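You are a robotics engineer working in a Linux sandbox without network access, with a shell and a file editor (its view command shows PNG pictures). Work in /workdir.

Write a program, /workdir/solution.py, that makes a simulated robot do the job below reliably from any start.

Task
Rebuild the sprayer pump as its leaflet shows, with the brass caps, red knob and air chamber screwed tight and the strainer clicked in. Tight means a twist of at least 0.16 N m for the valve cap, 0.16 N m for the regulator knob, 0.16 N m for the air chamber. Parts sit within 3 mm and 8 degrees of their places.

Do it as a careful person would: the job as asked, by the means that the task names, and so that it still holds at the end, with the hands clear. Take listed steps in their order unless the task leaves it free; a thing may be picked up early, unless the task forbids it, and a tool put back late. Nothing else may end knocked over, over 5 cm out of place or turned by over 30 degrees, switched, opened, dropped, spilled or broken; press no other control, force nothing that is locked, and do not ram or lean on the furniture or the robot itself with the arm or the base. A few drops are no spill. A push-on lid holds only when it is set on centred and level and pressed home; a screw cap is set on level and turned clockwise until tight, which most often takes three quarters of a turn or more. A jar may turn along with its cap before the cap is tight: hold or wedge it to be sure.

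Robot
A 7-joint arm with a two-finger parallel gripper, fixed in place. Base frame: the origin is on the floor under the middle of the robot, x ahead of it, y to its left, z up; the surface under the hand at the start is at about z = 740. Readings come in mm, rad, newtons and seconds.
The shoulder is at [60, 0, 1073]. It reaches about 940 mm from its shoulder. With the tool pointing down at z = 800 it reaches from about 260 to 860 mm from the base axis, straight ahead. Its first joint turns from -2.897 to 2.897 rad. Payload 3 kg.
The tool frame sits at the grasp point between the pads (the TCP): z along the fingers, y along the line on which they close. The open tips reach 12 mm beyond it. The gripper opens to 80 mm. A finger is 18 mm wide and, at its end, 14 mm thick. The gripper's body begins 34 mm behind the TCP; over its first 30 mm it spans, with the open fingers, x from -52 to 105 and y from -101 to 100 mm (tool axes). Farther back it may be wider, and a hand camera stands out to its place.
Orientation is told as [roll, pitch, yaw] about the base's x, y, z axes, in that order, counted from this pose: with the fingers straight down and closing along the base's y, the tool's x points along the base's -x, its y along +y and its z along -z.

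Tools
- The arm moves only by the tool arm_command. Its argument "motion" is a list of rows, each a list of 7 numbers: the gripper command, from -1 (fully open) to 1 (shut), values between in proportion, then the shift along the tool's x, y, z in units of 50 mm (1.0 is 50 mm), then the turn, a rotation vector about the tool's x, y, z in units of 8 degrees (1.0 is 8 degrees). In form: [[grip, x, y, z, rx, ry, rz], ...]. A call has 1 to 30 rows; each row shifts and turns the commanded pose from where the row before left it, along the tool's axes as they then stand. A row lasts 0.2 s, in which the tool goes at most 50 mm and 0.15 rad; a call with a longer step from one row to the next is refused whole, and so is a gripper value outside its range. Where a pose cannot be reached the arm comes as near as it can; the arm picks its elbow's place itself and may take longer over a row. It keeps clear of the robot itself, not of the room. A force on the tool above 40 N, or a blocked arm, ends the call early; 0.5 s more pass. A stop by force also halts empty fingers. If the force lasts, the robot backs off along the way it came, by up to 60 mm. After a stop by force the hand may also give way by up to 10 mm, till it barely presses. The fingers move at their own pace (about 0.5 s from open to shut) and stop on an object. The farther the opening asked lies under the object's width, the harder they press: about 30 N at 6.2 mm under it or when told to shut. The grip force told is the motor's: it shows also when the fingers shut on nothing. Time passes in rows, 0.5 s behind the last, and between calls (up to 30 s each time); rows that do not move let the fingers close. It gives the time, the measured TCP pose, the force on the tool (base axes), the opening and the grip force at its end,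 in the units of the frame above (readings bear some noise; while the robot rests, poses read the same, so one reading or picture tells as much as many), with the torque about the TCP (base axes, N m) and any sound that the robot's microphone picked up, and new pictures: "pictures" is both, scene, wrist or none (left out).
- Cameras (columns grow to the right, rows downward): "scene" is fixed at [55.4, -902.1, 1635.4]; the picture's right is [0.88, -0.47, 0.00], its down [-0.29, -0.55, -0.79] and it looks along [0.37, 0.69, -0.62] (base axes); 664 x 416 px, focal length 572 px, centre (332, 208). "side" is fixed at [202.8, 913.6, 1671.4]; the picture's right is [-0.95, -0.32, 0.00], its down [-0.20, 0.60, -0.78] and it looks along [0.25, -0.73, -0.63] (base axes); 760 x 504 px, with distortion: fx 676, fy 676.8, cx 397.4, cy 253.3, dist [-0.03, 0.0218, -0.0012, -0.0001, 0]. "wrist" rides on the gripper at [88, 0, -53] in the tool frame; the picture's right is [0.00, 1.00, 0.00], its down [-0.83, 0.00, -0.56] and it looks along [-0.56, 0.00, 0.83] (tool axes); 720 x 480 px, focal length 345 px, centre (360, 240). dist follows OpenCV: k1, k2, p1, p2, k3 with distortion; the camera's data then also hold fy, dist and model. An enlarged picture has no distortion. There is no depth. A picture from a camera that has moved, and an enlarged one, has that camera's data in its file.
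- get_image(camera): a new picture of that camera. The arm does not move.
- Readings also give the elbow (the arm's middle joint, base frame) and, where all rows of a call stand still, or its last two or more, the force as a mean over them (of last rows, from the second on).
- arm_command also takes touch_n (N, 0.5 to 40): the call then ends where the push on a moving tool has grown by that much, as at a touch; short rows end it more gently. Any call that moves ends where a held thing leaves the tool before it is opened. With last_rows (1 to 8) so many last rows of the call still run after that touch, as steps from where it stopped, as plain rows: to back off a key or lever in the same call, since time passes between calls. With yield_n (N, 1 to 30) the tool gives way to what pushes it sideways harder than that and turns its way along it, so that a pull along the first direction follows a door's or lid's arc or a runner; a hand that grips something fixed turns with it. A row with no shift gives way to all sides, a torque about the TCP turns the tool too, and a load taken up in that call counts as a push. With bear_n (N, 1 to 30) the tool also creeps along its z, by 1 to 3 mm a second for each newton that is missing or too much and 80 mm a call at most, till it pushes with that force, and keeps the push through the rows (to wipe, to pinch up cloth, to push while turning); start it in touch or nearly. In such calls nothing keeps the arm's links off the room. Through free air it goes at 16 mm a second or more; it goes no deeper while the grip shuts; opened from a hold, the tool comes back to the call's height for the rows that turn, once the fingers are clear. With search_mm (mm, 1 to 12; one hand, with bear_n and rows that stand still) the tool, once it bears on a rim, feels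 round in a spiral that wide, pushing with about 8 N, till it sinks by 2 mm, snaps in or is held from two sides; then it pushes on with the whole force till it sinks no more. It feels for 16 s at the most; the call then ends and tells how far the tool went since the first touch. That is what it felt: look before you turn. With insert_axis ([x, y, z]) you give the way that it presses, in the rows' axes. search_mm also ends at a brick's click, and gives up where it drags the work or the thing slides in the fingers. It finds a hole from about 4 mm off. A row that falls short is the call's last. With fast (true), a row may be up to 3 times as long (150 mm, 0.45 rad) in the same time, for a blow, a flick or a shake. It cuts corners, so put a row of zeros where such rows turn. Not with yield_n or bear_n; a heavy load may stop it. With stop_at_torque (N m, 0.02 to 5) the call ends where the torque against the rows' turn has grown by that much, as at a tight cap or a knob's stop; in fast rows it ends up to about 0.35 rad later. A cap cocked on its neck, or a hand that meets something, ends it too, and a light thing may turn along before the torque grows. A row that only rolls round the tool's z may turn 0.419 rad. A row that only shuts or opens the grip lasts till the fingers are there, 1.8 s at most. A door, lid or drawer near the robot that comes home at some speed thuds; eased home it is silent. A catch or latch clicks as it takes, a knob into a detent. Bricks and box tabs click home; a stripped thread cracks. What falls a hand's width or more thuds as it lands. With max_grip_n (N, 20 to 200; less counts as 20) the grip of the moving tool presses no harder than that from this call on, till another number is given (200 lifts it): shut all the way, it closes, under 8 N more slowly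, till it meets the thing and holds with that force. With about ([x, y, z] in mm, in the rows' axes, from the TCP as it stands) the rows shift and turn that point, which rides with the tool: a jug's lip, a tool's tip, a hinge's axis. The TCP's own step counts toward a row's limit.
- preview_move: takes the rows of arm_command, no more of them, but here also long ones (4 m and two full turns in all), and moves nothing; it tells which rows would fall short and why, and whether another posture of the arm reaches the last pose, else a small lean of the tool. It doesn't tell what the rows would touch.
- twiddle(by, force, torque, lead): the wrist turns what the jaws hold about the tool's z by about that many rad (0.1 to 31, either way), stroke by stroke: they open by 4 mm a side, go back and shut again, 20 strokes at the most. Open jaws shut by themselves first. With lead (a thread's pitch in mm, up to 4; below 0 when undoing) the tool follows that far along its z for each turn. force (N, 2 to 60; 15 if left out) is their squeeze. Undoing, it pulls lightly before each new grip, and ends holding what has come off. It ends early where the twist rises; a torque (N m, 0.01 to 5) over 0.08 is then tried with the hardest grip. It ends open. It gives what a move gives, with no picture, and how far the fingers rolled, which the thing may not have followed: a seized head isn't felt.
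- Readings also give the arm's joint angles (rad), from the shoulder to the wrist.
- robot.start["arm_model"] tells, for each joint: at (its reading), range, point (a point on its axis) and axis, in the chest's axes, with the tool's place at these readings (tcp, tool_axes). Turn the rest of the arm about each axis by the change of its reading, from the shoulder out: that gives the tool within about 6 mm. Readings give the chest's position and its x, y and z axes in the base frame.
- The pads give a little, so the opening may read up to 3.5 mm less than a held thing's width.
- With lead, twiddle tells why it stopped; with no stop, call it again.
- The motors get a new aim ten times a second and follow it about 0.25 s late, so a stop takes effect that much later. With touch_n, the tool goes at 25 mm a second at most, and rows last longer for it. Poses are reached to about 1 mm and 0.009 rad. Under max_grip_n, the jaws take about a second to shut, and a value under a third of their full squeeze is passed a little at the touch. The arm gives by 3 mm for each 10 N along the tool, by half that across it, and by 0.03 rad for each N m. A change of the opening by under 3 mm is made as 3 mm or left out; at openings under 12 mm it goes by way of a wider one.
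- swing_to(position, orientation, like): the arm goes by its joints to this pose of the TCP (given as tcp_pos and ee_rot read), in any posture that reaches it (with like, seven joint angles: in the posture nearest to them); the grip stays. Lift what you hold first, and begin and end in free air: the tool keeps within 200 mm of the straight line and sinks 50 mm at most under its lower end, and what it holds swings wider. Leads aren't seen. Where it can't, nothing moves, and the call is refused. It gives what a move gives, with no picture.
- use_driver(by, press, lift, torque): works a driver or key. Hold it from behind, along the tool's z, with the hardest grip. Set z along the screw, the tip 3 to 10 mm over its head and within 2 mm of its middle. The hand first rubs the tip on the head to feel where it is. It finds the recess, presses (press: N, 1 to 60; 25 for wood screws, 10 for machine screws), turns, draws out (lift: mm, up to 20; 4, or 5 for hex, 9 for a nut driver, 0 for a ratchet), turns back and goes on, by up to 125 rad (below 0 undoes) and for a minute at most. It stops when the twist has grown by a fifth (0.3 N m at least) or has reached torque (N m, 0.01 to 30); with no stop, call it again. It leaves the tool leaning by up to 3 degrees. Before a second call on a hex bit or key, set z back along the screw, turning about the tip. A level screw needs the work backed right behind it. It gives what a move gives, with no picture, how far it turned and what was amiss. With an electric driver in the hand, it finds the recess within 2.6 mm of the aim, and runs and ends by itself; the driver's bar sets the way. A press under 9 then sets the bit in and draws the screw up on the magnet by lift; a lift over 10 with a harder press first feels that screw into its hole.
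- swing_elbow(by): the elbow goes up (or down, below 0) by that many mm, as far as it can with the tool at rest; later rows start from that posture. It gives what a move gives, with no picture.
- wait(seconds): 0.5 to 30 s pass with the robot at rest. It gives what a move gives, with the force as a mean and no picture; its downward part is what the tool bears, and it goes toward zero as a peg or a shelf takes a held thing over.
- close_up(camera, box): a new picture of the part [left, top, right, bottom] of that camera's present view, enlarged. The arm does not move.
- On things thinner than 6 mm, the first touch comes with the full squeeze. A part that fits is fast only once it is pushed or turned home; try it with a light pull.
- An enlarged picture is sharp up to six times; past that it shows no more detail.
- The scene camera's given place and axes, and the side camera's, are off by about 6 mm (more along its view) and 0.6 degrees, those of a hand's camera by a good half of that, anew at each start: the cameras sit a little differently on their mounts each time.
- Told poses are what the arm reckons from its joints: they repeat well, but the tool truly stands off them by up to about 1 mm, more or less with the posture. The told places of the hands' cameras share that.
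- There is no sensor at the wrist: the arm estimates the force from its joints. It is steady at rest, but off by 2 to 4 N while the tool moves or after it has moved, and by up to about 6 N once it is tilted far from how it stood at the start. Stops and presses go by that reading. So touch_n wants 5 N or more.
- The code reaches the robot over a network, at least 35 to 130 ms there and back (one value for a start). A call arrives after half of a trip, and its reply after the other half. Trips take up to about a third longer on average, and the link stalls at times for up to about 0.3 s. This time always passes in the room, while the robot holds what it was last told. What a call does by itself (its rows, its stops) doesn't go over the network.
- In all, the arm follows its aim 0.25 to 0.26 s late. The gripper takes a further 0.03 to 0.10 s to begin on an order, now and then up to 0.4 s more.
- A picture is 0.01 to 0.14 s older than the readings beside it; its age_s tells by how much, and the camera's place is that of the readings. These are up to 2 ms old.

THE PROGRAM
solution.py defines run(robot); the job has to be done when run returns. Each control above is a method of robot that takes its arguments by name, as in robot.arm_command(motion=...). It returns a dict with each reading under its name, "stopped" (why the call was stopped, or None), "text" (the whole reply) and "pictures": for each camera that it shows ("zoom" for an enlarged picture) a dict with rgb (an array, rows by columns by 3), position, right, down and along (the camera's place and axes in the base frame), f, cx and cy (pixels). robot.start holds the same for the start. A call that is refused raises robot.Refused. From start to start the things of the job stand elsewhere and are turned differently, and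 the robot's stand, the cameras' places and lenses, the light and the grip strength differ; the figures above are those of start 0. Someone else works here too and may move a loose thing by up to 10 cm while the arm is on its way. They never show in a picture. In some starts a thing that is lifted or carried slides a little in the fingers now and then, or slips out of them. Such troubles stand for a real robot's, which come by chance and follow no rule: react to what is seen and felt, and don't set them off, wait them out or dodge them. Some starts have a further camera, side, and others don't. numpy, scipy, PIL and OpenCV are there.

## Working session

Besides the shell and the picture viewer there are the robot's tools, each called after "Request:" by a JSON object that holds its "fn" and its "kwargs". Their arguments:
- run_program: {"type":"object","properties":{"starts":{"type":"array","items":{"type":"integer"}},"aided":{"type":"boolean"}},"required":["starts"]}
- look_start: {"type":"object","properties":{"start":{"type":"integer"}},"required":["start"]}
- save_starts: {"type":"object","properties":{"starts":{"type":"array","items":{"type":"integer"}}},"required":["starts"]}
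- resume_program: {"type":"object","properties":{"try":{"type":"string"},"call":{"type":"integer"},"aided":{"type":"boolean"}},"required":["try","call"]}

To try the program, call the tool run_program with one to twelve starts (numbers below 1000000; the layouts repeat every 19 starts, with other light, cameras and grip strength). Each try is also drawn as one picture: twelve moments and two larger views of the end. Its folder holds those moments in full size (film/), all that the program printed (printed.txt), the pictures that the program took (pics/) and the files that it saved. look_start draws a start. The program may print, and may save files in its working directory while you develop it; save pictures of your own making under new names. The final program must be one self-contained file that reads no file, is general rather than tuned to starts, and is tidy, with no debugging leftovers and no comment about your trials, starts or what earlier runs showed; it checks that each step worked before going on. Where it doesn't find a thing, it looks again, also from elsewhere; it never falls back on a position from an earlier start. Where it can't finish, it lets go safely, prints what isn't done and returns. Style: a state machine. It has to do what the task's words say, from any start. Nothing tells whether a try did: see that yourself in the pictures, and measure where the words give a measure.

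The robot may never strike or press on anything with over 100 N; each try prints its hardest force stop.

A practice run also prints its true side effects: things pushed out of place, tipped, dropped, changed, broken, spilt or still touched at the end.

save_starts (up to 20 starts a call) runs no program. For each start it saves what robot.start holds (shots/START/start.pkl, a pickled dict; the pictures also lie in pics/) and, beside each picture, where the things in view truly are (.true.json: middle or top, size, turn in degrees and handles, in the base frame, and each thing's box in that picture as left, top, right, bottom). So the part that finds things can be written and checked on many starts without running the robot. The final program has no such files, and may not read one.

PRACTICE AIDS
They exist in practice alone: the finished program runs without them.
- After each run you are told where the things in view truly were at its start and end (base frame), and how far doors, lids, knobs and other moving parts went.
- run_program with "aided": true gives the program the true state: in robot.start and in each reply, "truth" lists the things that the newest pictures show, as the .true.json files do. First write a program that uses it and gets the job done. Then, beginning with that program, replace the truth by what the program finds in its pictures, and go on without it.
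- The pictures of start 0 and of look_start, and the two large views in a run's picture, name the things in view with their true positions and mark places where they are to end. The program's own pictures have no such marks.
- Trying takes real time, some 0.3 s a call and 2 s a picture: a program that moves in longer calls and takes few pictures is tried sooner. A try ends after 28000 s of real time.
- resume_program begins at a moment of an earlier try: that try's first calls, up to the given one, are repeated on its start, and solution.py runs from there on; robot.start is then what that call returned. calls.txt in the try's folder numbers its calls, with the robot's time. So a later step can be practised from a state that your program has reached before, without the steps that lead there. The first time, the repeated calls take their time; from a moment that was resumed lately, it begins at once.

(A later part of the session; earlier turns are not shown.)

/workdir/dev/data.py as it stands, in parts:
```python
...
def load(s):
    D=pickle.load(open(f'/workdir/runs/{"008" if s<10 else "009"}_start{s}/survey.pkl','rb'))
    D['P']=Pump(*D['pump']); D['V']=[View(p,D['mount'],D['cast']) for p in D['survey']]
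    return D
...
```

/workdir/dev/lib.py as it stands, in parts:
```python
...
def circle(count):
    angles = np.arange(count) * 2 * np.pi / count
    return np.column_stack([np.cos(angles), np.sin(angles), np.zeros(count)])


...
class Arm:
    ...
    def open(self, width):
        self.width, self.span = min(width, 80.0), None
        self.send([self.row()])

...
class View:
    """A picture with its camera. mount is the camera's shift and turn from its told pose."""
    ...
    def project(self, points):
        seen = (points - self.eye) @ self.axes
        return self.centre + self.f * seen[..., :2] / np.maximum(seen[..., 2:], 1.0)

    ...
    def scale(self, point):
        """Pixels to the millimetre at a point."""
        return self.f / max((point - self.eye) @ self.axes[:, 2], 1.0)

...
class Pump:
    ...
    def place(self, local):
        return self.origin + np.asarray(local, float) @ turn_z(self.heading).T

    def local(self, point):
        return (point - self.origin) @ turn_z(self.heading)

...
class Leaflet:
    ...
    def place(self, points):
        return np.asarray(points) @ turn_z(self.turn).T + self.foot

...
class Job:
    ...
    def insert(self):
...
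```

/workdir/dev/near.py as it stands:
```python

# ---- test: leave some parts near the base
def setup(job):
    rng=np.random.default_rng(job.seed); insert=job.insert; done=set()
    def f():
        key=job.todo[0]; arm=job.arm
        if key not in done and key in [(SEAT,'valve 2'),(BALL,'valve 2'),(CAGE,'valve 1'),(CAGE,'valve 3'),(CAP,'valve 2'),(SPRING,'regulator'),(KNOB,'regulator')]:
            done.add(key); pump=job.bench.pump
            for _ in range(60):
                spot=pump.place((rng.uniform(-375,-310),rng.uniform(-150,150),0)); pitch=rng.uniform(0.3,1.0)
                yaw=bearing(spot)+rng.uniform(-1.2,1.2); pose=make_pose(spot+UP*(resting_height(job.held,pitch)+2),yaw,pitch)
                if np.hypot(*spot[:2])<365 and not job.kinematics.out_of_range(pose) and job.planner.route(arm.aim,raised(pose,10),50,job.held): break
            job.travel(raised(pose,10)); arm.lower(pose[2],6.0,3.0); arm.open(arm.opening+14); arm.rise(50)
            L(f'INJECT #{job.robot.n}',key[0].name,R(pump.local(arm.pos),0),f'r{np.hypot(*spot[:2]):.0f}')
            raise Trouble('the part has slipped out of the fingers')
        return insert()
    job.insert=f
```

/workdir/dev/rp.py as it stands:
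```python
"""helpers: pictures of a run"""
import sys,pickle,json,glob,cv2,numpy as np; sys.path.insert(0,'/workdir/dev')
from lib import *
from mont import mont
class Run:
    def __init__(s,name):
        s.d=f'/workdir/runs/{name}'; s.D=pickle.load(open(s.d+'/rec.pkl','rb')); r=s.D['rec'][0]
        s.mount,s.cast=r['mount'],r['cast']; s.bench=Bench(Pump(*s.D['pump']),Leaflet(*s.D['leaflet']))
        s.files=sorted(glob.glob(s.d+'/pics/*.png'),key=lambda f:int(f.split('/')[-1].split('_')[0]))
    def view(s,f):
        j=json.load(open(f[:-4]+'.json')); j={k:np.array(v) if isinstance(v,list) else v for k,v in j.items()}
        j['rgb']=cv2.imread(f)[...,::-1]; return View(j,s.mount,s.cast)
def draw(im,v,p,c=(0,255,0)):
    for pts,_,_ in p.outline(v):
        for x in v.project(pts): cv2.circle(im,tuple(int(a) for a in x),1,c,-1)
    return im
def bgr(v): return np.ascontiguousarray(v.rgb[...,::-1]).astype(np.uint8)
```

Request:
{"fn": "run_program", "kwargs": {"starts": [89,77,63], "aided": true}}

```text
start 89: the program ran to its end; ended at 1562 s after 1016 calls; force stops 1, the hardest at 40 N; side effects: none; picture: runs/038_start89/film.png
truly, at the start (base frame, mm): valve seat middle [537.0, -218.0, 744.0], turned -120.0 degrees; valve ball middle [777.0, -370.0, 748.0], turned 141.0 degrees; valve seat middle [394.0, -409.0, 744.0], turned -113.0 degrees; valve ball middle [583.0, -127.0, 748.0], turned 42.0 degrees; valve seat middle [687.0, -368.0, 744.0], turned -95.0 degrees; valve ball middle [619.0, -490.0, 748.0], turned -168.0 degrees; valve seat middle [343.0, -248.0, 744.0], turned -180.0 degrees; valve ball middle [591.0, -387.0, 748.0], turned 104.0 degrees; valve cage middle [469.0, -610.0, 751.0], turned 104.0 degrees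; valve cage middle [702.0, -153.0, 751.0], turned 167.0 degrees; valve cage middle [651.0, -449.0, 751.0], turned -7.0 degrees; regulator plunger middle [574.0, -503.0, 754.0], turned 128.0 degrees; regulator spring middle [715.0, -418.0, 751.0], turned 127.0 degrees; sealing ring middle [350.0, -612.0, 757.0], turned -135.0 degrees; valve cap middle [331.0, -357.0, 751.0], turned -178.0 degrees; valve cap middle [263.0, -490.0, 751.0], turned -95.0 degrees
truly, at the end (base frame, mm): valve seat middle [438.0, -452.0, 766.0], turned -126.0 degrees; valve ball middle [537.0, -450.0, 776.0], turned 173.0 degrees; valve seat middle [393.0, -498.0, 766.0], turned -109.0 degrees; valve ball middle [484.0, -407.0, 776.0], turned 38.0 degrees; valve seat middle [484.0, -407.0, 766.0], turned -99.0 degrees; valve ball middle [438.0, -452.0, 776.0], turned 164.0 degrees; valve seat middle [537.0, -450.0, 766.0], turned -123.0 degrees; valve ball middle [393.0, -498.0, 776.0], turned -30.0 degrees; valve cage middle [484.0, -407.0, 782.0], turned 106.0 degrees; valve cage middle [156.0, -206.0, 751.0], turned -166.0 degrees; valve cage middle [439.0, -453.0, 782.0], turned -60.0 degrees; regulator plunger middle [574.0, -503.0, 754.0], turned 128.0 degrees; regulator spring middle [715.0, -418.0, 751.0], turned 127.0 degrees; sealing ring middle [350.0, -612.0, 757.0], turned -135.0 degrees; valve cap middle [331.0, -357.0, 751.0], turned -178.0 degrees; valve cap middle [263.0, -490.0, 751.0], turned -95.0 degrees
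insert: the part has slipped out of the fingers
insert: the part has slipped out of the fingers
insert: the part has slipped out of the fingers
insert: the part has slipped out of the fingers
the valve cage is not at its port
put_down: the part has slipped out of the fingers
insert: the part has slipped out of the fingers
choose: no valve cage is in sight
the valve cage is not at its port
choose: no valve cage is in sight
the valve cage is not at its port
choose: no valve cage is in sight
the valve cage is not at its port
choose: no valve cage is in sight
the valve cage is not at its port

start 77: the program ran to its end; ended at 1238 s after 877 calls; force stops 0; side effects: none; picture: runs/038_start77/film.png
truly, at the start (base frame, mm): valve seat middle [771.0, -71.0, 744.0], turned -114.0 degrees; valve ball middle [563.0, -47.0, 748.0], turned -172.0 degrees; valve seat middle [419.0, 44.0, 744.0], turned 174.0 degrees; valve ball middle [589.0, 7.0, 748.0], turned -68.0 degrees; valve seat middle [530.0, 81.0, 744.0], turned -44.0 degrees; valve ball middle [751.0, 95.0, 748.0], turned -59.0 degrees; valve seat middle [542.0, 6.0, 744.0], turned -37.0 degrees; valve ball middle [790.0, 38.0, 748.0], turned -165.0 degrees; valve cage middle [855.0, 155.0, 751.0], turned -94.0 degrees; valve cage middle [474.0, 114.0, 751.0], turned 44.0 degrees; valve cage middle [680.0, 287.0, 751.0], turned 35.0 degrees; regulator plunger middle [572.0, 182.0, 754.0], turned -167.0 degrees; regulator spring middle [505.0, 237.0, 751.0], turned 53.0 degrees; sealing ring middle [680.0, -285.0, 757.0], turned -90.0 degrees; valve cap middle [509.0, -466.0, 751.0], turned 65.0 degrees; valve cap middle [543.0, -124.0, 751.0], turned -45.0 degrees
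truly, at the end (base frame, mm): valve seat middle [631.0, -174.0, 766.0], turned -120.0 degrees; valve ball middle [630.0, -46.0, 776.0], turned -170.0 degrees; valve seat middle [630.0, -46.0, 766.0], turned 175.0 degrees; valve ball middle [630.0, -110.0, 776.0], turned -57.0 degrees; valve seat middle [630.0, -110.0, 766.0], turned -44.0 degrees; valve ball middle [631.0, -174.0, 776.0], turned -64.0 degrees; valve seat middle [698.0, -38.0, 766.0], turned -46.0 degrees; valve ball middle [698.0, -38.0, 776.0], turned -144.0 degrees; valve cage middle [419.0, -48.0, 751.0], turned -34.0 degrees; valve cage middle [631.0, -110.0, 782.0], turned 1.0 degrees; valve cage middle [630.0, -46.0, 782.0], turned 36.0 degrees; regulator plunger middle [572.0, 182.0, 754.0], turned -167.0 degrees; regulator spring middle [505.0, 237.0, 751.0], turned 53.0 degrees; sealing ring middle [680.0, -285.0, 757.0], turned -90.0 degrees; valve cap middle [509.0, -466.0, 751.0], turned 65.0 degrees; valve cap middle [543.0, -124.0, 751.0], turned -45.0 degrees
the valve seat seems to have been moved
the valve seat is not where it was
insert: the part has slipped out of the fingers
insert: the part has slipped out of the fingers
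insert: the part has slipped out of the fingers
insert: the part has slipped out of the fingers
choose: no valve cage is in sight
the valve cage is not at its port
choose: no valve cage is in sight
the valve cage is not at its port
choose: no valve cage is in sight
the valve cage is not at its port
choose: no valve cage is in sight
the valve cage is not at its port
choose: no valve cage is in sight

start 63: the program ran to its end; ended at 1198 s after 816 calls; force stops 0; side effects: none; picture: runs/038_start63/film.png
truly, at the start (base frame, mm): valve seat middle [466.0, -16.0, 744.0], turned 67.0 degrees; valve ball middle [607.0, 329.0, 748.0], turned -178.0 degrees; valve seat middle [773.0, 280.0, 744.0], turned -51.0 degrees; valve ball middle [527.0, 303.0, 748.0], turned -34.0 degrees; valve seat middle [708.0, 152.0, 744.0], turned -54.0 degrees; valve ball middle [820.0, 38.0, 748.0], turned 91.0 degrees; valve seat middle [497.0, 208.0, 744.0], turned 74.0 degrees; valve ball middle [800.0, -12.0, 748.0], turned 14.0 degrees; valve cage middle [526.0, -27.0, 751.0], turned -85.0 degrees; valve cage middle [787.0, 194.0, 751.0], turned 72.0 degrees; valve cage middle [630.0, 383.0, 751.0], turned 147.0 degrees; regulator plunger middle [746.0, -88.0, 754.0], turned 171.0 degrees; regulator spring middle [772.0, 89.0, 751.0], turned 73.0 degrees; sealing ring middle [680.0, -185.0, 757.0], turned -90.0 degrees; valve cap middle [740.0, -249.0, 751.0], turned -161.0 degrees; valve cap middle [691.0, -342.0, 751.0], turned 166.0 degrees
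truly, at the end (base frame, mm): valve seat middle [630.0, 54.0, 766.0], turned 64.0 degrees; valve seat middle [630.0, -10.0, 766.0], turned -60.0 degrees; valve ball middle [630.0, 54.0, 776.0], turned -32.0 degrees; valve seat middle [630.0, -74.0, 766.0], turned -65.0 degrees; valve ball middle [698.0, 62.0, 776.0], turned 33.0 degrees; valve seat middle [698.0, 62.0, 766.0], turned 95.0 degrees; valve ball middle [630.0, -74.0, 776.0], turned 17.0 degrees; valve cage middle [630.0, -10.0, 782.0], turned -83.0 degrees; valve cage middle [284.0, -124.0, 751.0], turned 157.0 degrees; valve cage middle [630.0, 54.0, 782.0], turned 138.0 degrees; regulator plunger middle [746.0, -88.0, 754.0], turned 171.0 degrees; regulator spring middle [772.0, 89.0, 751.0], turned 73.0 degrees; sealing ring middle [680.0, -185.0, 757.0], turned -90.0 degrees; valve cap middle [740.0, -249.0, 751.0], turned -161.0 degrees; valve cap middle [691.0, -342.0, 751.0], turned 166.0 degrees; valve cap middle [549.0, -387.0, 751.0], turned 31.0 degrees
insert: the part has slipped out of the fingers
insert: the part has slipped out of the fingers
insert: the part has slipped out of the fingers
insert: the part has slipped out of the fingers
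choose: no valve cage is in sight
the valve cage is not at its port
choose: no valve cage is in sight
the valve cage is not at its port
choose: no valve cage is in sight
the valve cage is not at its port
choose: no valve cage is in sight
the valve cage is not at its port
choose: no valve cage is in sight
the valve cage is not at its port
```

```bash
cd /workdir; for s in 89 77 63; do echo "== $s"; grep -E 'INJECT|^!!|pre (S|L)|exam|down|END|force|search' runs/038_start$s/log.txt | grep -v "not at its port" | cut -c1-135 | awk '/INJECT/{f=1} f' | head -32; done
```

```text
== 89
INJECT #81 valve seat [-350.0,108.0,72.0] r329
!! 81 insert: the part has slipped out of the fingers
  #115 arm_command stopped in row 3: the force on the tool passed its limit at 40 N (the readings are from after the stop); the c {'the
218s #159 seat pre SHIFT at[275.0,-161.0,744.0] m0.94 y0.1 p0.3 fit[-0.0,0.4] 1.00 sh1.00 co1.00 truth[0.2,-0.1,-0.4]
231s #170 seat down o20.7 fit[0.1,0.2] 1.00 sh0.92 co1.00 truth([0.6,-0.3,-0.3],0)
INJECT #250 valve ball [-310.0,-70.0,67.0] r363
!! 250 insert: the part has slipped out of the fingers
463s #327 ball pre SHIFT at[776.0,-369.0,748.0] m0.83 y0.6 p-0.1 fit[1.6,-0.8] 0.55 sh1.00 co0.70 truth[0.6,-0.6,0.1]
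477s #338 ball down o14.6 fit[-0.2,-0.4] 0.50 sh0.98 co0.67 truth([-1.0,-0.1,-0.0],0)
INJECT #388 valve cage [-321.0,29.0,78.0] r343
!! 388 insert: the part has slipped out of the fingers
!! 409 insert: the part has slipped out of the fingers
675s #459 cage exam axis[-0.9,0.4,0.0] m0.94 truth([0.2,0.6,0.1],90)
679s #462 cage pre SHIFT at[256.0,-222.0,751.0] m0.94 y0.4 p0.2 fit[-0.1,0.5] 1.00 sh1.00 co1.00 truth[0.2,0.6,0.1]
691s #472 cage down o21.0 fit[-0.3,0.3] 0.84 sh0.88 co1.00 truth([0.3,-0.4,0.7],90)
701s #479 cage exam axis[-0.9,0.4,0.0] m0.93 truth([-0.2,-0.1,0.1],90)
705s #482 cage pre STAND at[328.0,-279.0,751.0] m0.93 y0.4 p-0.3 fit[0.1,0.0] 0.94 sh1.00 co0.96 truth[-0.2,-0.1,0.1]
718s #491 cage down o21.0 fit[0.3,0.1] 1.00 sh0.85 co1.00 truth([0.2,-0.4,0.3],159)
728s #498 cage exam axis[0.0,0.0,-1.0] m0.97 truthNone
734s #501 cage pre LAY at[331.0,-279.0,751.0] m0.97 y0.1 p-0.3 fit[-0.5,0.4] 0.99 sh1.00 co1.00 truthNone
746s #509 cage down o21.3 fit[0.1,0.2] 1.00 sh0.94 co1.00 truth([0.1,0.3,-0.4],106)
757s #517 cage exam axis[0.0,1.0,0.0] m0.62 truth([0.8,0.4,0.1],90)
764s #520 cage pre STAND at[339.0,-280.0,751.0] m0.62 y-0.8 p-0.2 fit[-0.2,1.8] 0.36 sh1.00 co0.75 truth[0.8,0.4,0.1]
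777s #528 cage down o21.3 fit[-0.2,-0.2] 0.10 sh0.92 co0.90 truth([0.7,0.3,0.5],91)
786s #535 cage exam axis[0.4,0.9,0.0] m0.93 truth([0.3,-0.3,0.1],90)
792s #538 cage pre STAND at[355.0,-298.0,751.0] m0.93 y-1.1 p-0.3 fit[-0.0,-0.2] 1.00 sh1.00 co1.00 truth[0.3,-0.3,0.1]
809s #549 cage down o21.0 fit[0.3,0.5] 1.00 sh0.81 co1.00 truth([0.3,0.2,0.3],157)
818s #556 cage exam axis[0.0,0.0,-1.0] m0.90 truth([0.5,0.0,-0.0],180)
824s #559 cage pre LAY at[348.0,-303.0,751.0] m0.90 y0.1 p-0.3 fit[0.0,-0.1] 0.93 sh1.00 co1.00 truth[0.5,0.0,-0.0]
841s #571 cage down o21.0 fit[0.0,0.2] 1.00 sh0.92 co1.00 truth([-0.1,-0.4,0.1],104)
850s #578 cage exam axis[-0.9,0.4,0.0] m0.89 truth([-0.0,-0.2,0.1],90)
855s #581 cage pre STAND at[350.0,-306.0,751.0] m0.89 y0.4 p-0.3 fit[0.2,-0.1] 1.00 sh1.00 co0.60 truth[-0.0,-0.2,0.1]
== 77
INJECT #95 valve seat [-313.0,63.0,71.0] r353
!! 95 insert: the part has slipped out of the fingers
212s #168 seat pre SHIFT at[334.0,-46.0,745.0] m0.94 y0.1 p0.3 fit[-0.3,-0.1] 1.00 sh1.00 co1.00 truth[0.1,-0.4,-1.0]
221s #176 seat down o20.9 fit[0.1,0.3] 1.00 sh0.94 co1.00 truth([-0.2,0.5,0.3],0)
INJECT #258 valve ball [-357.0,-55.0,69.0] r349
!! 258 insert: the part has slipped out of the fingers
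425s #333 ball exam axis[0.0,0.0,1.0] m0.85 truth([1.1,-1.4,-0.5],34)
429s #336 ball pre SHIFT at[303.0,-165.0,749.0] m0.85 y0.1 p0.2 fit[0.5,-0.8] 0.80 sh1.00 co0.99 truth[1.1,-1.4,-0.5]
440s #346 ball down o14.8 fit[0.2,0.3] 0.52 sh0.99 co0.87 truth([-1.1,0.7,-0.1],34)
448s #353 ball exam axis[0.0,0.0,1.0] m0.72 truth([0.7,-0.3,-0.5],35)
INJECT #397 valve cage [-316.0,50.0,81.0] r353
!! 397 insert: the part has slipped out of the fingers
569s #440 cage pre SHIFT at[332.0,-53.0,752.0] m0.95 y0.1 p0.3 fit[-0.2,-0.1] 0.98 sh1.00 co1.00 truth[-0.1,0.1,-0.7]
580s #451 cage down o21.2 fit[-0.1,-0.3] 0.95 sh0.90 co0.94 truth([-0.3,0.9,-0.1],0)
656s #501 cage pre SHIFT at[855.0,155.0,752.0] m0.95 y-1.1 p-0.2 fit[0.5,0.6] 0.99 sh1.00 co1.00 truth[-0.1,0.5,-0.7]
670s #513 cage down o21.2 fit[-0.2,-0.2] 1.00 sh0.65 co1.00 truth([1.3,-0.1,0.4],0)
INJECT #537 valve cage [-328.0,82.0,78.0] r337
!! 537 insert: the part has slipped out of the fingers
714s #547 cage exam axis[-0.4,0.9,0.0] m0.92 truth([0.7,-0.2,-0.5],90)
719s #550 cage pre SHIFT at[335.0,-22.0,752.0] m0.92 y-1.1 p0.4 fit[0.2,0.0] 1.00 sh1.00 co1.00 truth[0.7,-0.2,-0.5]
728s #558 cage down o21.2 fit[-0.1,-0.2] 1.00 sh0.94 co1.00 truth([-0.3,-0.1,0.5],90)
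736s #565 cage exam axis[-0.5,0.9,0.0] m0.94 truth([-0.2,-0.1,-0.5],90)
741s #568 cage pre STAND at[431.0,-39.0,752.0] m0.94 y-1.0 p-0.3 fit[-0.3,-0.2] 1.00 sh1.00 co1.00 truth[-0.2,-0.1,-0.5]
751s #576 cage down o20.9 fit[0.3,0.2] 0.98 sh0.83 co0.96 truth([-0.3,0.5,1.2],156)
759s #583 cage exam axis[0.0,0.0,-1.0] m0.90 truth([-0.1,0.2,-0.7],180)
764s #586 cage pre LAY at[430.0,-46.0,752.0] m0.90 y0.1 p0.9 fit[0.2,0.1] 1.00 sh1.00 co1.00 truth[-0.1,0.2,-0.7]
777s #594 cage down o20.9 fit[-0.1,-0.2] 0.35 sh0.60 co0.56 truth([-0.7,-0.1,0.5],104)
787s #601 spring exam axis[-0.8,0.6,0.0] m0.82 truthNone
!! 639 choose: no valve cage is in sight
883s #660 cage search None truth[]
!! 698 choose: no valve cage is in sight
979s #719 cage search None truth[]
== 63
INJECT #83 valve seat [-366.0,15.0,71.0] r299
!! 83 insert: the part has slipped out of the fingers
215s #160 seat pre SHIFT at[288.0,-10.0,745.0] m0.89 y0.1 p0.7 fit[-0.1,0.1] 1.00 sh0.92 co1.00 truth[-0.5,0.1,-0.8]
225s #168 seat down o20.6 fit[0.1,-0.1] 0.69 sh0.92 co1.00 truth([-0.1,-0.2,0.7],0)
INJECT #243 valve ball [-327.0,-89.0,69.0] r351
!! 243 insert: the part has slipped out of the fingers
331s #253 ball exam axis[0.0,0.0,1.0] m0.88 truth([-0.6,-0.6,-0.3],39)
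335s #256 ball pre SHIFT at[333.0,-95.0,748.0] m0.88 y0.1 p0.2 fit[-0.1,0.2] 0.61 sh1.00 co1.00 truth[-0.6,-0.6,-0.3]
345s #264 ball down o14.3 fit[-0.1,-0.1] 0.59 sh0.98 co0.99 truth([0.6,-0.3,0.6],40)
354s #271 ball exam axis[0.0,0.0,1.0] m0.90 truth([0.3,-0.5,-0.3],40)
408s #308 ball pre SHIFT at[800.0,-12.0,748.0] m0.77 y0.1 p0.1 fit[0.7,1.0] 0.53 sh1.00 co0.87 truth[-0.3,-0.4,-0.3]
419s #317 ball down o14.0 fit[-0.2,-0.3] 0.46 sh0.99 co0.76 truth([-0.3,-0.0,0.2],1)
466s #355 ball exam axis[0.0,0.0,1.0] m0.77 truth([0.8,-0.4,-0.3],77)
470s #358 ball pre SHIFT at[819.0,38.0,748.0] m0.77 y3.0 p0.7 fit[0.3,0.5] 0.53 sh1.00 co1.00 truth[0.8,-0.4,-0.3]
486s #370 ball down o14.3 fit[-0.0,-0.1] 0.71 sh0.98 co1.00 truth([0.7,0.5,0.6],77)
502s #379 ball exam axis[0.0,0.0,1.0] m0.88 truth([-0.5,-1.2,-0.3],77)
INJECT #418 valve cage [-368.0,25.0,80.0] r296
!! 418 insert: the part has slipped out of the fingers
665s #489 cage exam axis[0.8,0.6,0.0] m0.94 truth([-0.1,-0.7,-0.3],90)
669s #492 cage pre STAND at[300.0,9.0,751.0] m0.94 y0.7 p0.9 fit[-0.1,0.1] 1.00 sh1.00 co1.00 truth[-0.1,-0.7,-0.3]
684s #503 cage down o21.0 fit[-0.8,-1.1] 0.85 sh0.50 co0.58 truth([0.1,0.3,0.2],16)
INJECT #524 valve cage [-358.0,-120.0,81.0] r332
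!! 524 insert: the part has slipped out of the fingers
!! 568 choose: no valve cage is in sight
819s #589 cage search None truth[]
!! 627 choose: no valve cage is in sight
917s #648 cage search None truth[]
!! 686 choose: no valve cage is in sight
1014s #707 cage search None truth[]
!! 745 choose: no valve cage is in sight
1112s #766 cage search None truth[]
!! 804 choose: no valve cage is in sight
```

```bash
cd /workdir && sed -n 100,329p src/45_station.py
```

```text
# ------------------------------------------------------------------------------- finding parts

def ramp(values, low, high):
    return np.clip(2.0 * (values - low) / (high - low) - 1.0, -1.0, 1.0)


def local_mean(image, weights, size):
    """The weighted mean of an image over about size pixels round each pixel."""
    shape = image.shape[::-1]
    small = [cv2.resize(layer.astype(np.float32), (shape[0] // 8, shape[1] // 8), interpolation=cv2.INTER_AREA)
             for layer in (image * weights, weights)]
    total, share = (cv2.GaussianBlur(layer, (0, 0), size / 8.0) + 0.01 * layer.mean() for layer in small)
    return cv2.resize(total / share, shape)


def likeness(view):
    """For each colour how much each pixel looks like it, from -1 to 1, judged against the wood near it."""
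    red, blue, light = view.tints()
    warmth, yellowness = red - blue, -blue - 1.15 * red
    size = 25.0 * view.scale(view.on_plane(np.array([view.width, view.height]) / 2, TABLE_Z))
    wood = (abs(yellowness) < 0.08) & (abs(warmth - 0.47) < 0.13)
    if wood.mean() > 0.03:
        wood_warmth, light = local_mean(warmth, wood, size), light - local_mean(light, wood, size)
    else:
        wood_warmth, light = 0.5, light - np.median(light)
    every = np.minimum.reduce
    like = {"steel": every([ramp(warmth, wood_warmth - 0.02, wood_warmth - 0.17), ramp(warmth, -0.2, -0.05),
                            ramp(yellowness, 0.3, 0.15)]),
            "blue": every([ramp(blue, -0.1, 0.16), ramp(red, 0.3, 0.0)]),
            "green": every([ramp(red, -0.02, -0.35), ramp(blue, 0.05, -0.15)]),
            "red": every([ramp(red, 0.36, 0.7), ramp(blue, -0.9, -0.5)]),
            "brass": every([ramp(yellowness, 0.12, 0.36), ramp(yellowness, 1.3, 1.0), ramp(red, -0.2, -0.08)]),
            "yellow": every([ramp(yellowness, 0.4, 0.9), ramp(red, -0.2, -0.08)])}
    like["red"] = np.maximum(like["red"], every([ramp(red + blue, 0.08, 0.24), ramp(red, 0.08, 0.2),
                                                 ramp(light, 0.0, 0.3)]))   # a glare turns it pink
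    like["white"] = every([like["steel"], ramp(light, 0.1, 0.5)])
    like["dark"] = every([like["steel"], ramp(light, 0.5, 0.1)])
    like["black"] = every([like["steel"], ramp(light, 0.0, -0.3)])
    like["hollow"] = np.minimum(ramp(light, 0.8, 0.4), 0.8)
    like["mesh"] = np.maximum(like["steel"], like["green"])
    like["gleam"] = np.maximum.reduce([like["brass"], every([ramp(light, 0.4, 0.7), ramp(red, 0.3, 0.15)]),
                                       ramp(view.rgb[..., 1], 215.0, 245.0)])
    return like


class Sight:
    """A view, what its pixels look like, and where other things leave that undecided (likeness 0)."""

    def __init__(self, view, opening):
        self.view, self.like = view, likeness(view)
        self.hidden = np.zeros((view.height, view.width), bool)
        self.vague = {colour: self.hidden.copy() for colour in COLOURS}
        axes = view.told @ CAMERA_AXES.T
        tcp = view.picture["position"] - axes @ CAMERA_AT
        for shell in finger_shells(opening):
            self.hidden |= self.covered(tcp + shell @ axes.T, 0.7 if shell[:, 2].max() > 0 else 3.0)

    def covered(self, points, margin=0.0):
        """The pixels that a convex thing covers, with a margin in mm."""
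        depths = (points - self.view.eye) @ self.view.axes[:, 2] - 5.0
        front, back = points[depths > 0], points[depths <= 0]
        if not len(front):
            return np.zeros_like(self.hidden)
        shares = depths[depths > 0][:, None] / (depths[depths > 0][:, None] - depths[depths <= 0])
        cuts = front[:, None] + shares[..., None] * (back - front[:, None])
        mask = paint(np.zeros(self.hidden.shape, np.uint8), self.view.project(np.vstack([front, *cuts])))
        size = 2 * int(round(min(margin * self.view.scale(points.mean(axis=0)), 20.0))) + 1
        return cv2.dilate(mask, np.ones((size, size), np.uint8)) > 0

    def ignore(self, points, colours=COLOURS, margin=1.5):
        mask = self.covered(points, margin)
        for colour in colours:
            self.vague[colour] |= mask

    def evidence(self, colour):
        return np.where(self.hidden | (self.vague[colour] & (self.like[colour] > -0.5)), 0.0, self.like[colour])

    def decides(self, pixels, colour):
        columns, rows = np.round(np.clip(pixels, 0, (self.view.width - 1, self.view.height - 1))).astype(int).T
        return self.view.shows(pixels) & ~self.hidden[rows, columns] & ~self.vague[colour][rows, columns]

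    def face_of(self, part):
        """Pixels spread over a part's picture, for each of its pieces with its colour."""
        inner = [(colour, [(h, r * share) for h, r in profile[1:-1] for share in (0.75, 0.9)])
                 for colour, profile in part.kind.pieces]
        return [(colour, self.view.project(part.coloured(profile, 12))) for colour, profile in inner]

    def shown_share(self, part):
        return float(np.mean(np.concatenate([self.decides(pixels, colour) for colour, pixels in self.face_of(part)])))

    def colour_share(self, part):
        """The share of a part's picture that has the part's colour."""
        return float(np.mean(np.concatenate([sample(self.like["gleam" if colour == "brass" else colour], pixels) > -0.3
                                             for colour, pixels in self.face_of(part)])))


def resting_axes(kind, upset):
    """The ways in which a kind can rest, each with a weight for how likely that is; upset if one has had a fall."""
    if kind in (BALL, RING):
        return [(UP, 1.0)]
    turns = np.arange(12 if kind in (SEAT, SPRING, CAGE, CAP, KNOB) else 24) * np.pi / 12
    weight = 1.0 if kind in (STRAINER, CHAMBER) else 0.7
    lying = [(level(turn) * np.cos(kind.lean) + UP * np.sin(kind.lean), weight) for turn in turns]
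    return [(UP, 1.0)] + lying + [(-UP, 0.8)] * (upset and kind is CAGE)


def explain_blob(sight, evidence, box, bench):
    """The parts that best account for the colours in a box of a view, best first."""
    view, (left, top, width, height) = sight.view, box
    middle = np.array([left + width / 2, top + height / 2])
    shrink = min(1.0, 1.2 / view.scale(view.on_plane(middle, TABLE_Z)))
    density = (shrink * view.scale(view.on_plane(middle, TABLE_Z))) ** 2
    size = (np.array([width, height]) * shrink + 70 * np.sqrt(density)).astype(int)
    offset = size / 2 - middle * shrink
    warp = np.column_stack([np.eye(2) * shrink, offset])
    inside = np.zeros(size[::-1], bool)
    low = (np.array([left, top]) * shrink + offset).astype(int)
    high = (size / 2 + np.array([width, height]) * shrink / 2).astype(int)
    inside[low[1] - 2:high[1] + 3, low[0] - 2:high[0] + 3] = True
    maps = {colour: cv2.warpAffine(image, warp, tuple(map(int, size))) for colour, image in evidence.items()}
    maps = {colour: np.where(inside, image, np.minimum(image, 0.0)) for colour, image in maps.items()}

    guesses = []
    for kind in bench.unfitted():
        main = max(kind.pieces, key=lambda piece: max(r for _, r in piece[1]))[0]
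        shown = maps[main] if main != "brass" else maps["gleam"]
        if np.sum(shown > 0) / density < 0.5 * (kind.core * kind.radius) ** 2:
            continue
        for axis, weight in resting_axes(kind, kind in bench.upset):
            part = Part.resting(kind, view.on_plane(middle, TABLE_Z + kind.radius), axis, TABLE_Z)
            layers = [(colour, view.project(points) * shrink) for colour, points in part.layers(view.eye)]
            every = np.vstack([pixels for _, pixels in layers])
            corner = every.min(axis=0)
            labels = np.zeros((every.max(axis=0) - corner + 2).astype(int)[::-1], np.uint8)
            if np.any(np.array(labels.shape[::-1]) >= size):
                continue
            for colour, pixels in layers:
                paint(labels, pixels - corner, 99 if colour == "any" else COLOURS.index(colour) + 1)
            masks = {COLOURS[label - 1]: (labels == label).astype(np.float32)
                     for label in np.unique(labels) if 0 < label < 99}
            weight *= 1.2 if "dark" in masks else 1.0
            guesses.append((part, weight, masks, labels > 0, view.project(part.centre) * shrink - corner))

    found = []
    while guesses and len(found) < 6:
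        leaders, alive = {}, []
        for guess in guesses:
            part, weight, masks, cover, anchor = guess
            scores = sum(cv2.matchTemplate(maps[colour], mask, cv2.TM_CCORR) for colour, mask in masks.items())
            _, score, _, place = cv2.minMaxLoc(scores)
            match = score / sum(mask.sum() for mask in masks.values())
            if match > 0.3:
                alive.append(guess)
                entry = (weight * match ** 1.5 * cover.sum(), match, place, guess)
                group = part.kind, round(part.axis[2])
                leaders[group] = max(leaders.get(group, entry), entry, key=lambda e: e[0])
        guesses, finalists = alive, []
        for score, match, place, (part, _, _, cover, anchor) in sorted(leaders.values(), key=lambda e: -e[0])[:3]:
            pixel, rise = (place + anchor - offset) / shrink, part.centre[2] - TABLE_Z
            part = replace(part, centre=view.on_plane(pixel, bench.floor_at(view, pixel, rise) + rise))
            part, agree = fit_resting(part, [sight])
            finalists.append((score * (0.3 + agree), replace(part, match=float(np.sqrt(match * agree))), place, cover))
        if not finalists:
            break
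        _, part, (x, y), cover = max(finalists, key=lambda entry: entry[0])
        found.append(part)
        taken = np.zeros(inside.shape, np.uint8)
        taken[y:y + cover.shape[0], x:x + cover.shape[1]] = cover
        rim = cv2.dilate(taken, np.ones((3, 3), np.uint8)) > 0
        maps = {colour: np.where(rim, np.where(taken, -0.4, 0.0), image).astype(np.float32)
                for colour, image in maps.items()}
    return found


def find_parts(sight, bench):
    """All loose parts that a sight shows."""
    evidence = {colour: sight.evidence(colour).astype(np.float32) for colour in COLOURS}
    coloured = (np.max([evidence[colour] for colour in COLOURS if colour != "hollow"], axis=0) > 0.2).astype(np.uint8)
    coloured = cv2.morphologyEx(coloured, cv2.MORPH_CLOSE, np.ones((3, 3)))
    count, _, stats, middles = cv2.connectedComponentsWithStats(coloured)
    found, view = [], sight.view
    for box, middle in zip(stats[1:count], middles[1:count]):
        scale = view.scale(view.on_plane(middle, TABLE_Z))
        if scale > 0.5 and box[4] / scale ** 2 > 60.0 and max(box[2:4]) / scale < 250.0:
            found += explain_blob(sight, evidence, box[:4], bench)
    return found


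def fit_outline(part, sights, shifts, turns=(), reaches=(3.0, 1.5, 1.0), spread=4.0):
    """Moves a part along shifts and about turns till its outline lies on the edges in the sights.

    Gives the moved part and the share of the outline to be seen that agrees with it.
    """
    total = np.zeros(len(shifts) + len(turns))
    agree = 0.0
    for reach in reaches:
        slopes, misses, looked = [], [], 0
        for sight in sights:
            view = sight.view
            scale = view.scale(part.centre)
            for points, normals, colour in part.outline(view):
                pixels = view.project(points)
                image = sight.like["gleam" if colour == "brass" else colour]
                seen, strength = probe(-image, pixels, normals, max(reach * scale, 1.5), max(0.25 * scale, 0.7))
                clear = sight.decides(pixels + normals * 0.5 * scale, colour)
                good = clear & (strength > 0.08)
                looked += clear.sum()
                moves = [*shifts, *(np.cross(turn, points - part.centre) / 20.0 for turn in turns)]
                slopes.append(np.column_stack([np.sum((view.project(points + 0.1 * move) - pixels) * normals, axis=1)
                                               for move in moves])[good] / (0.1 * scale))
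                misses.append(np.sum((seen - pixels) * normals, axis=1)[good] / scale)
        slopes, misses = np.vstack(slopes), np.concatenate(misses)
        slopes = np.column_stack([slopes, np.ones(len(slopes))])    # blur makes an outline swell or shrink
        prior = np.diag([1.0 / spread ** 2] * len(total) + [max(0.5, 0.5 * scale ** 2)])
        step = np.zeros(len(total) + 1)
        for _ in range(8):
            weights = 1.0 / (1.0 + ((misses - slopes @ step) / (0.3 * reach)) ** 2)
            step = np.linalg.solve((slopes.T * weights) @ slopes + prior,
                                   (slopes.T * weights) @ misses - prior @ np.r_[total, 0.0])
        total += step[:-1]
        agree = np.sum(abs(misses - slopes @ step) < max(0.5, 1.5 / scale)) / max(looked, 20)
        turn = Rotation.from_rotvec(step[len(shifts):-1] @ np.reshape(turns, (-1, 3)) / 20.0)
        part = replace(part, centre=part.centre + step[:len(shifts)] @ shifts, axis=turn.apply(part.axis))
    return part, float(agree)


def fit_resting(part, sights):
    return fit_outline(part, sights, np.eye(3)[:2], [UP] if part.lying else [])
```

```bash
cd /workdir && sed -n 1,58p src/35_parts.py; grep -E "^(11[2-7]) " runs/038_start89/trace.txt | cut -c1-200; cat > dev/t44.py <<'E'
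import sys; sys.path.insert(0,'/workdir/dev')
from rp import *
ims=[]
for name in ('038_start89','038_start77','038_start63'):
    R=Run(name)
    for r in R.D['rec']:
        if r['what']=='exam' and r['n']>400 and (abs(r['axis'][2])<0.5 or r['axis'][2]<0) and r['kind'] in('valve cage','regulator spring'):
            v=View(r['pic'],r['mount'],r['cast']); c=v.project(r['centre'][None])[0]; s=v.scale(r['centre'])*22
            im=cv2.getRectSubPix(bgr(v),(int(2*s),int(2*s)),tuple(map(float,c))); im=cv2.resize(im,(250,250))
            d=v.project((r['centre']+r['axis']*18)[None])[0]-c; cv2.circle(im,tuple(int(x) for x in 125+d/s*125),4,(0,255,0),-1)
            cv2.putText(im,f"{name[-2:]} {r['n']} {r['kind'][-6:]}",(3,14),0,0.5,(0,255,255)); ims.append(im)
ims+= [ims[0]*0]*(-len(ims)%5)
cv2.imwrite('/workdir/dev/m1.png',np.vstack([np.hstack(ims[i:i+5]) for i in range(0,len(ims),5)]))
E
python dev/t44.py
```

```text
# ----------------------------------------------------------------------------------- the parts

def drum(radius, low, high, bevel=0.8):
    return (low, radius - bevel), (low + bevel, radius), (high - bevel, radius), (high, radius - bevel)


def dome(radius, middle, rise, first=0.0):
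    return tuple((middle + rise * np.sin(a), radius * np.cos(a)) for a in np.arange(first, 1.51, 0.25))


@dataclass(frozen=True, eq=False)
class Kind:
    """A body of revolution, told from the end that goes into the pump first: its foot."""
    name: str
    count: int
    pieces: tuple           # convex pieces: (colour, profile of (height, radius))
    faces: tuple = ()       # discs on its ends: (colour, height, radius, 1 if they face up, else -1)
    lean: float = 0.0       # how its axis rises when it lies on its side
    core: float = 1.0       # the share of its size that shows its colour; the rest mirrors the table

    @cached_property
    def profile(self):
        return np.concatenate([profile for _, profile in self.pieces])

    @cached_property
    def height(self):
        return self.profile[:, 0].max()

    @cached_property
    def radius(self):
        return self.profile[:, 1].max()


SEAT = Kind("valve seat", 4, (("blue", drum(11.0, 0.0, 9.0)),), (("any", 9.0, 5.5, 1), ("any", 0.0, 5.5, -1)))
BALL = Kind("valve ball", 4, (("steel", ((0.0, 0.1), *dome(8.0, 8.0, 8.0, first=-1.5), (16.0, 0.1))),), core=0.85)
CAGE = Kind("valve cage", 3, (("steel", drum(11.0, 0.0, 22.3)),),
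            (("white", 22.3, 10.3, 1), ("dark", 22.4, 4.0, 1), ("white", 0.0, 10.3, -1), ("steel", -0.1, 9.0, -1)))
CAP = Kind("valve cap", 3, (("brass", drum(18.3, 0.0, 22.0)),), (("gleam", 22.0, 17.3, 1),))
PLUNGER = Kind("regulator plunger", 1, (("brass", drum(10.8, 0.0, 10.5)), ("brass", drum(5.9, 9.5, 29.0))),
               (("gleam", 10.5, 10.0, 1), ("gleam", 29.0, 5.0, 1)), lean=-0.25)
SPRING = Kind("regulator spring", 1, (("steel", drum(10.3, 0.0, 22.0)),),
              (("hollow", 22.0, 7.5, 1), ("hollow", 0.0, 7.5, -1)), core=0.94)
KNOB = Kind("regulator knob", 1, (("red", drum(18.6, 0.0, 40.0)),))
STRAINER = Kind("strainer", 1, (("mesh", ((0.0, 1.0),) + drum(10.7, 1.6, 22.0)), ("green", drum(14.9, 21.2, 31.4)),
                                ("green", drum(6.5, 30.0, 52.3, bevel=1.4))), lean=0.2)
RING = Kind("sealing ring", 1, (("black", drum(19.9, 0.0, 4.0)),), (("any", 4.0, 15.5, 1),))
CHAMBER = Kind("air chamber", 1, (("steel", drum(20.8, 0.0, 13.5)),
                                  ("yellow", ((12.7, 21.0), (13.7, 21.9)) + dome(21.9, 59.4, 14.7))))
KINDS = (SEAT, BALL, CAGE, CAP, PLUNGER, SPRING, KNOB, STRAINER, RING, CHAMBER)


@dataclass(eq=False)
class Part:
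    kind: Kind
    centre: np.ndarray
    axis: np.ndarray        # from its foot to its top
    match: float = 0.0      # how well it fitted the picture that it was found in, up to 1
112 161.7 arm_command [] [439.0,-452.7,805.0] [0.0,-0.002,-0.44] o20.4 g37.0 F[-0.5,-0.5,1.0] T[0.13,-0.17,0.07] j[-0.74,0.55,-0.13,2.06,0.13,0.54,-0.52]
113 163.6 arm_command ['touch_n'] [438.6,-453.0,801.9] [0.0,-0.002,-0.44] o20.4 g37.1 F[-1.1,-1.4,1.0] T[0.27,-0.1,0.05] j[-0.74,0.56,-0.13,2.05,0.14,0.53,-0.53]
114 164.6 arm_command [] [438.5,-452.9,801.8] [0.0,-0.004,-0.442] o20.4 g36.9 F[-1.9,-0.5,3.4] T[0.26,-0.11,0.05] j[-0.74,0.56,-0.13,2.06,0.14,0.53,-0.53]
115 165.7 arm_command ['bear_n','search_mm'] [438.5,-452.8,799.3] [0.0,-0.002,-0.44] o20.4 g36.8 F[-0.9,-1.7,0.4] T[0.31,-0.06,0.06] j[-0.74,0.56,-0.13,2.05,0.14,0.53,-0.53]
116 166.8 arm_command ['touch_n'] [438.6,-452.8,799.2] [0.0,-0.002,-0.442] o20.4 g36.9 F[-2.2,-0.3,4.8] T[0.36,-0.02,0.06] j[-0.74,0.56,-0.13,2.05,0.14,0.53,-0.53]
117 167.8 arm_command [] [438.6,-452.8,799.2] [0.0,-0.002,-0.442] o20.4 g37.7 F[-2.1,-0.2,4.9] T[0.36,-0.02,0.06] j[-0.74,0.56,-0.13,2.05,0.14,0.53,-0.53]
```

View /workdir/dev/m1.png

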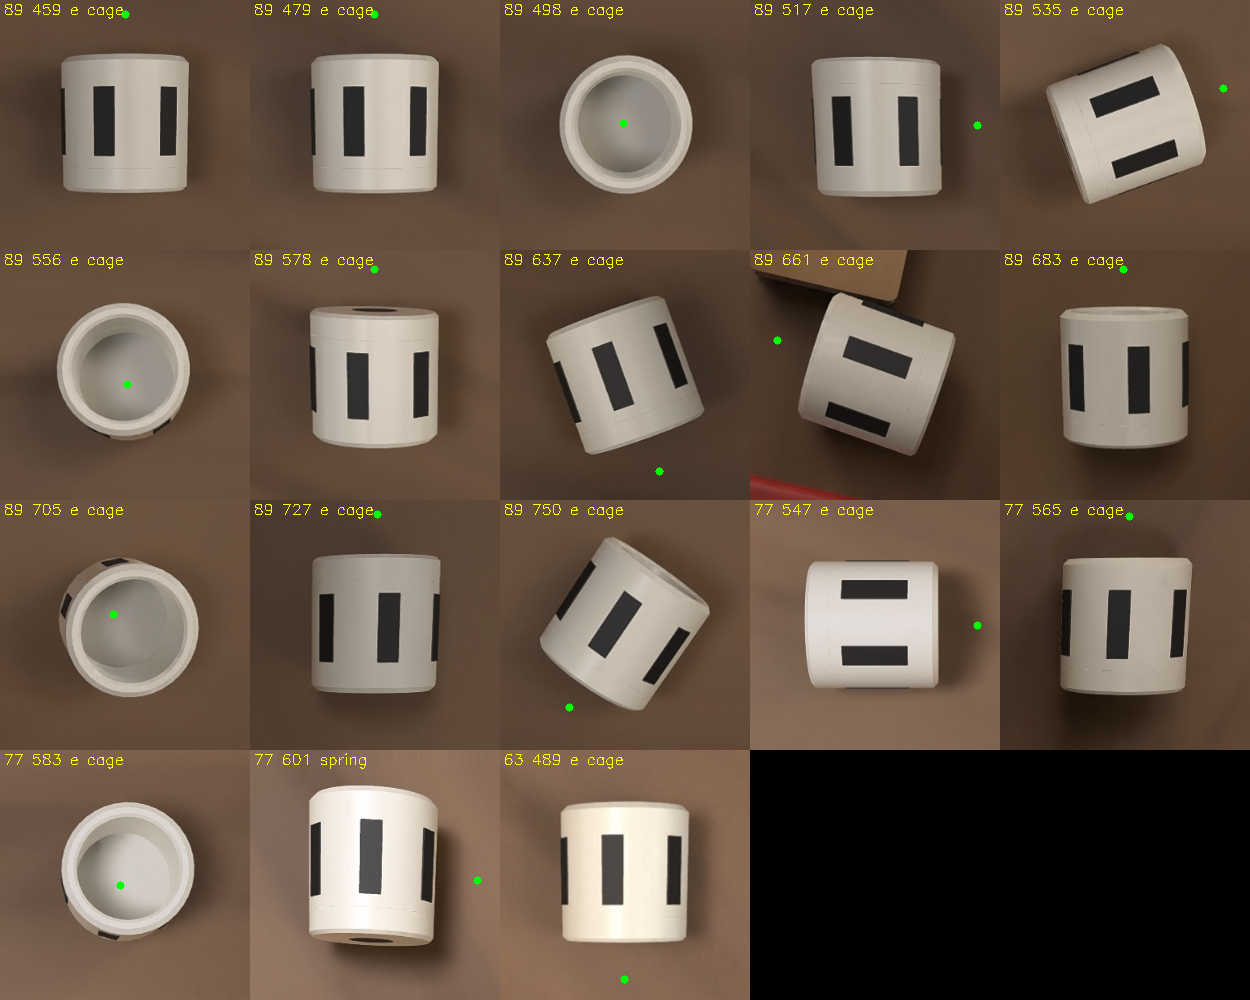

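```bash
cd /workdir; cat src/30_view.py | sed -n 1,82p | grep -n "def \|class " | cut -c1-120; cat > dev/t45.py <<'E'
import sys; sys.path.insert(0,'/workdir/dev')
from rp import *
ims=[]
for name in ('038_start89','038_start63'):
    R=Run(name); pump=R.bench.pump; got=[]
    for f in R.files[::-1]:
        j=json.load(open(f[:-4]+'.json'))
        if 'wrist' not in f: continue
        e=pump.local(np.array(j['position']))
        if e[0]<-190 and not any(np.linalg.norm(e-g)<30 for g in got) and abs(e[1])<200:
            got.append(e); v=R.view(f); im=bgr(v)
            for x,c in ((-385,(0,255,0)),(-420,(0,0,255))):
                P=v.project(pump.place(np.array([(x,y,0.) for y in range(-500,440,10)])))
                for p in P: cv2.circle(im,tuple(int(a) for a in np.clip(p,-9,2000)),1,c,-1)
            cv2.putText(im,f"{name[-2:]} {e.round()}",(3,470),0,0.6,(0,255,255)); ims.append(cv2.resize(im,(540,360)))
        if len(got)==3: break
cv2.imwrite('/workdir/dev/m1.png',np.vstack([np.hstack(ims[i:i+3]) for i in range(0,6,3)]))
E
python dev/t45.py
```

```text
7:class View:
10:    def __init__(self, picture, mount=np.zeros(6), cast=np.zeros(2)):
19:    def remount(self, mount):
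23:    def project(self, points):
27:    def rays(self, pixels):
31:    def on_plane(self, pixels, z):
35:    def grid(self):
38:    def scale(self, point):
42:    def shows(self, pixels, margin=2.0):
45:    def tints(self, blur=0.8):
50:    def colour_cast(self):
56:def sample(image, pixels):
60:def outward(ring):
67:def probe(image, pixels, normals, reach, blur, ridge=False):
```

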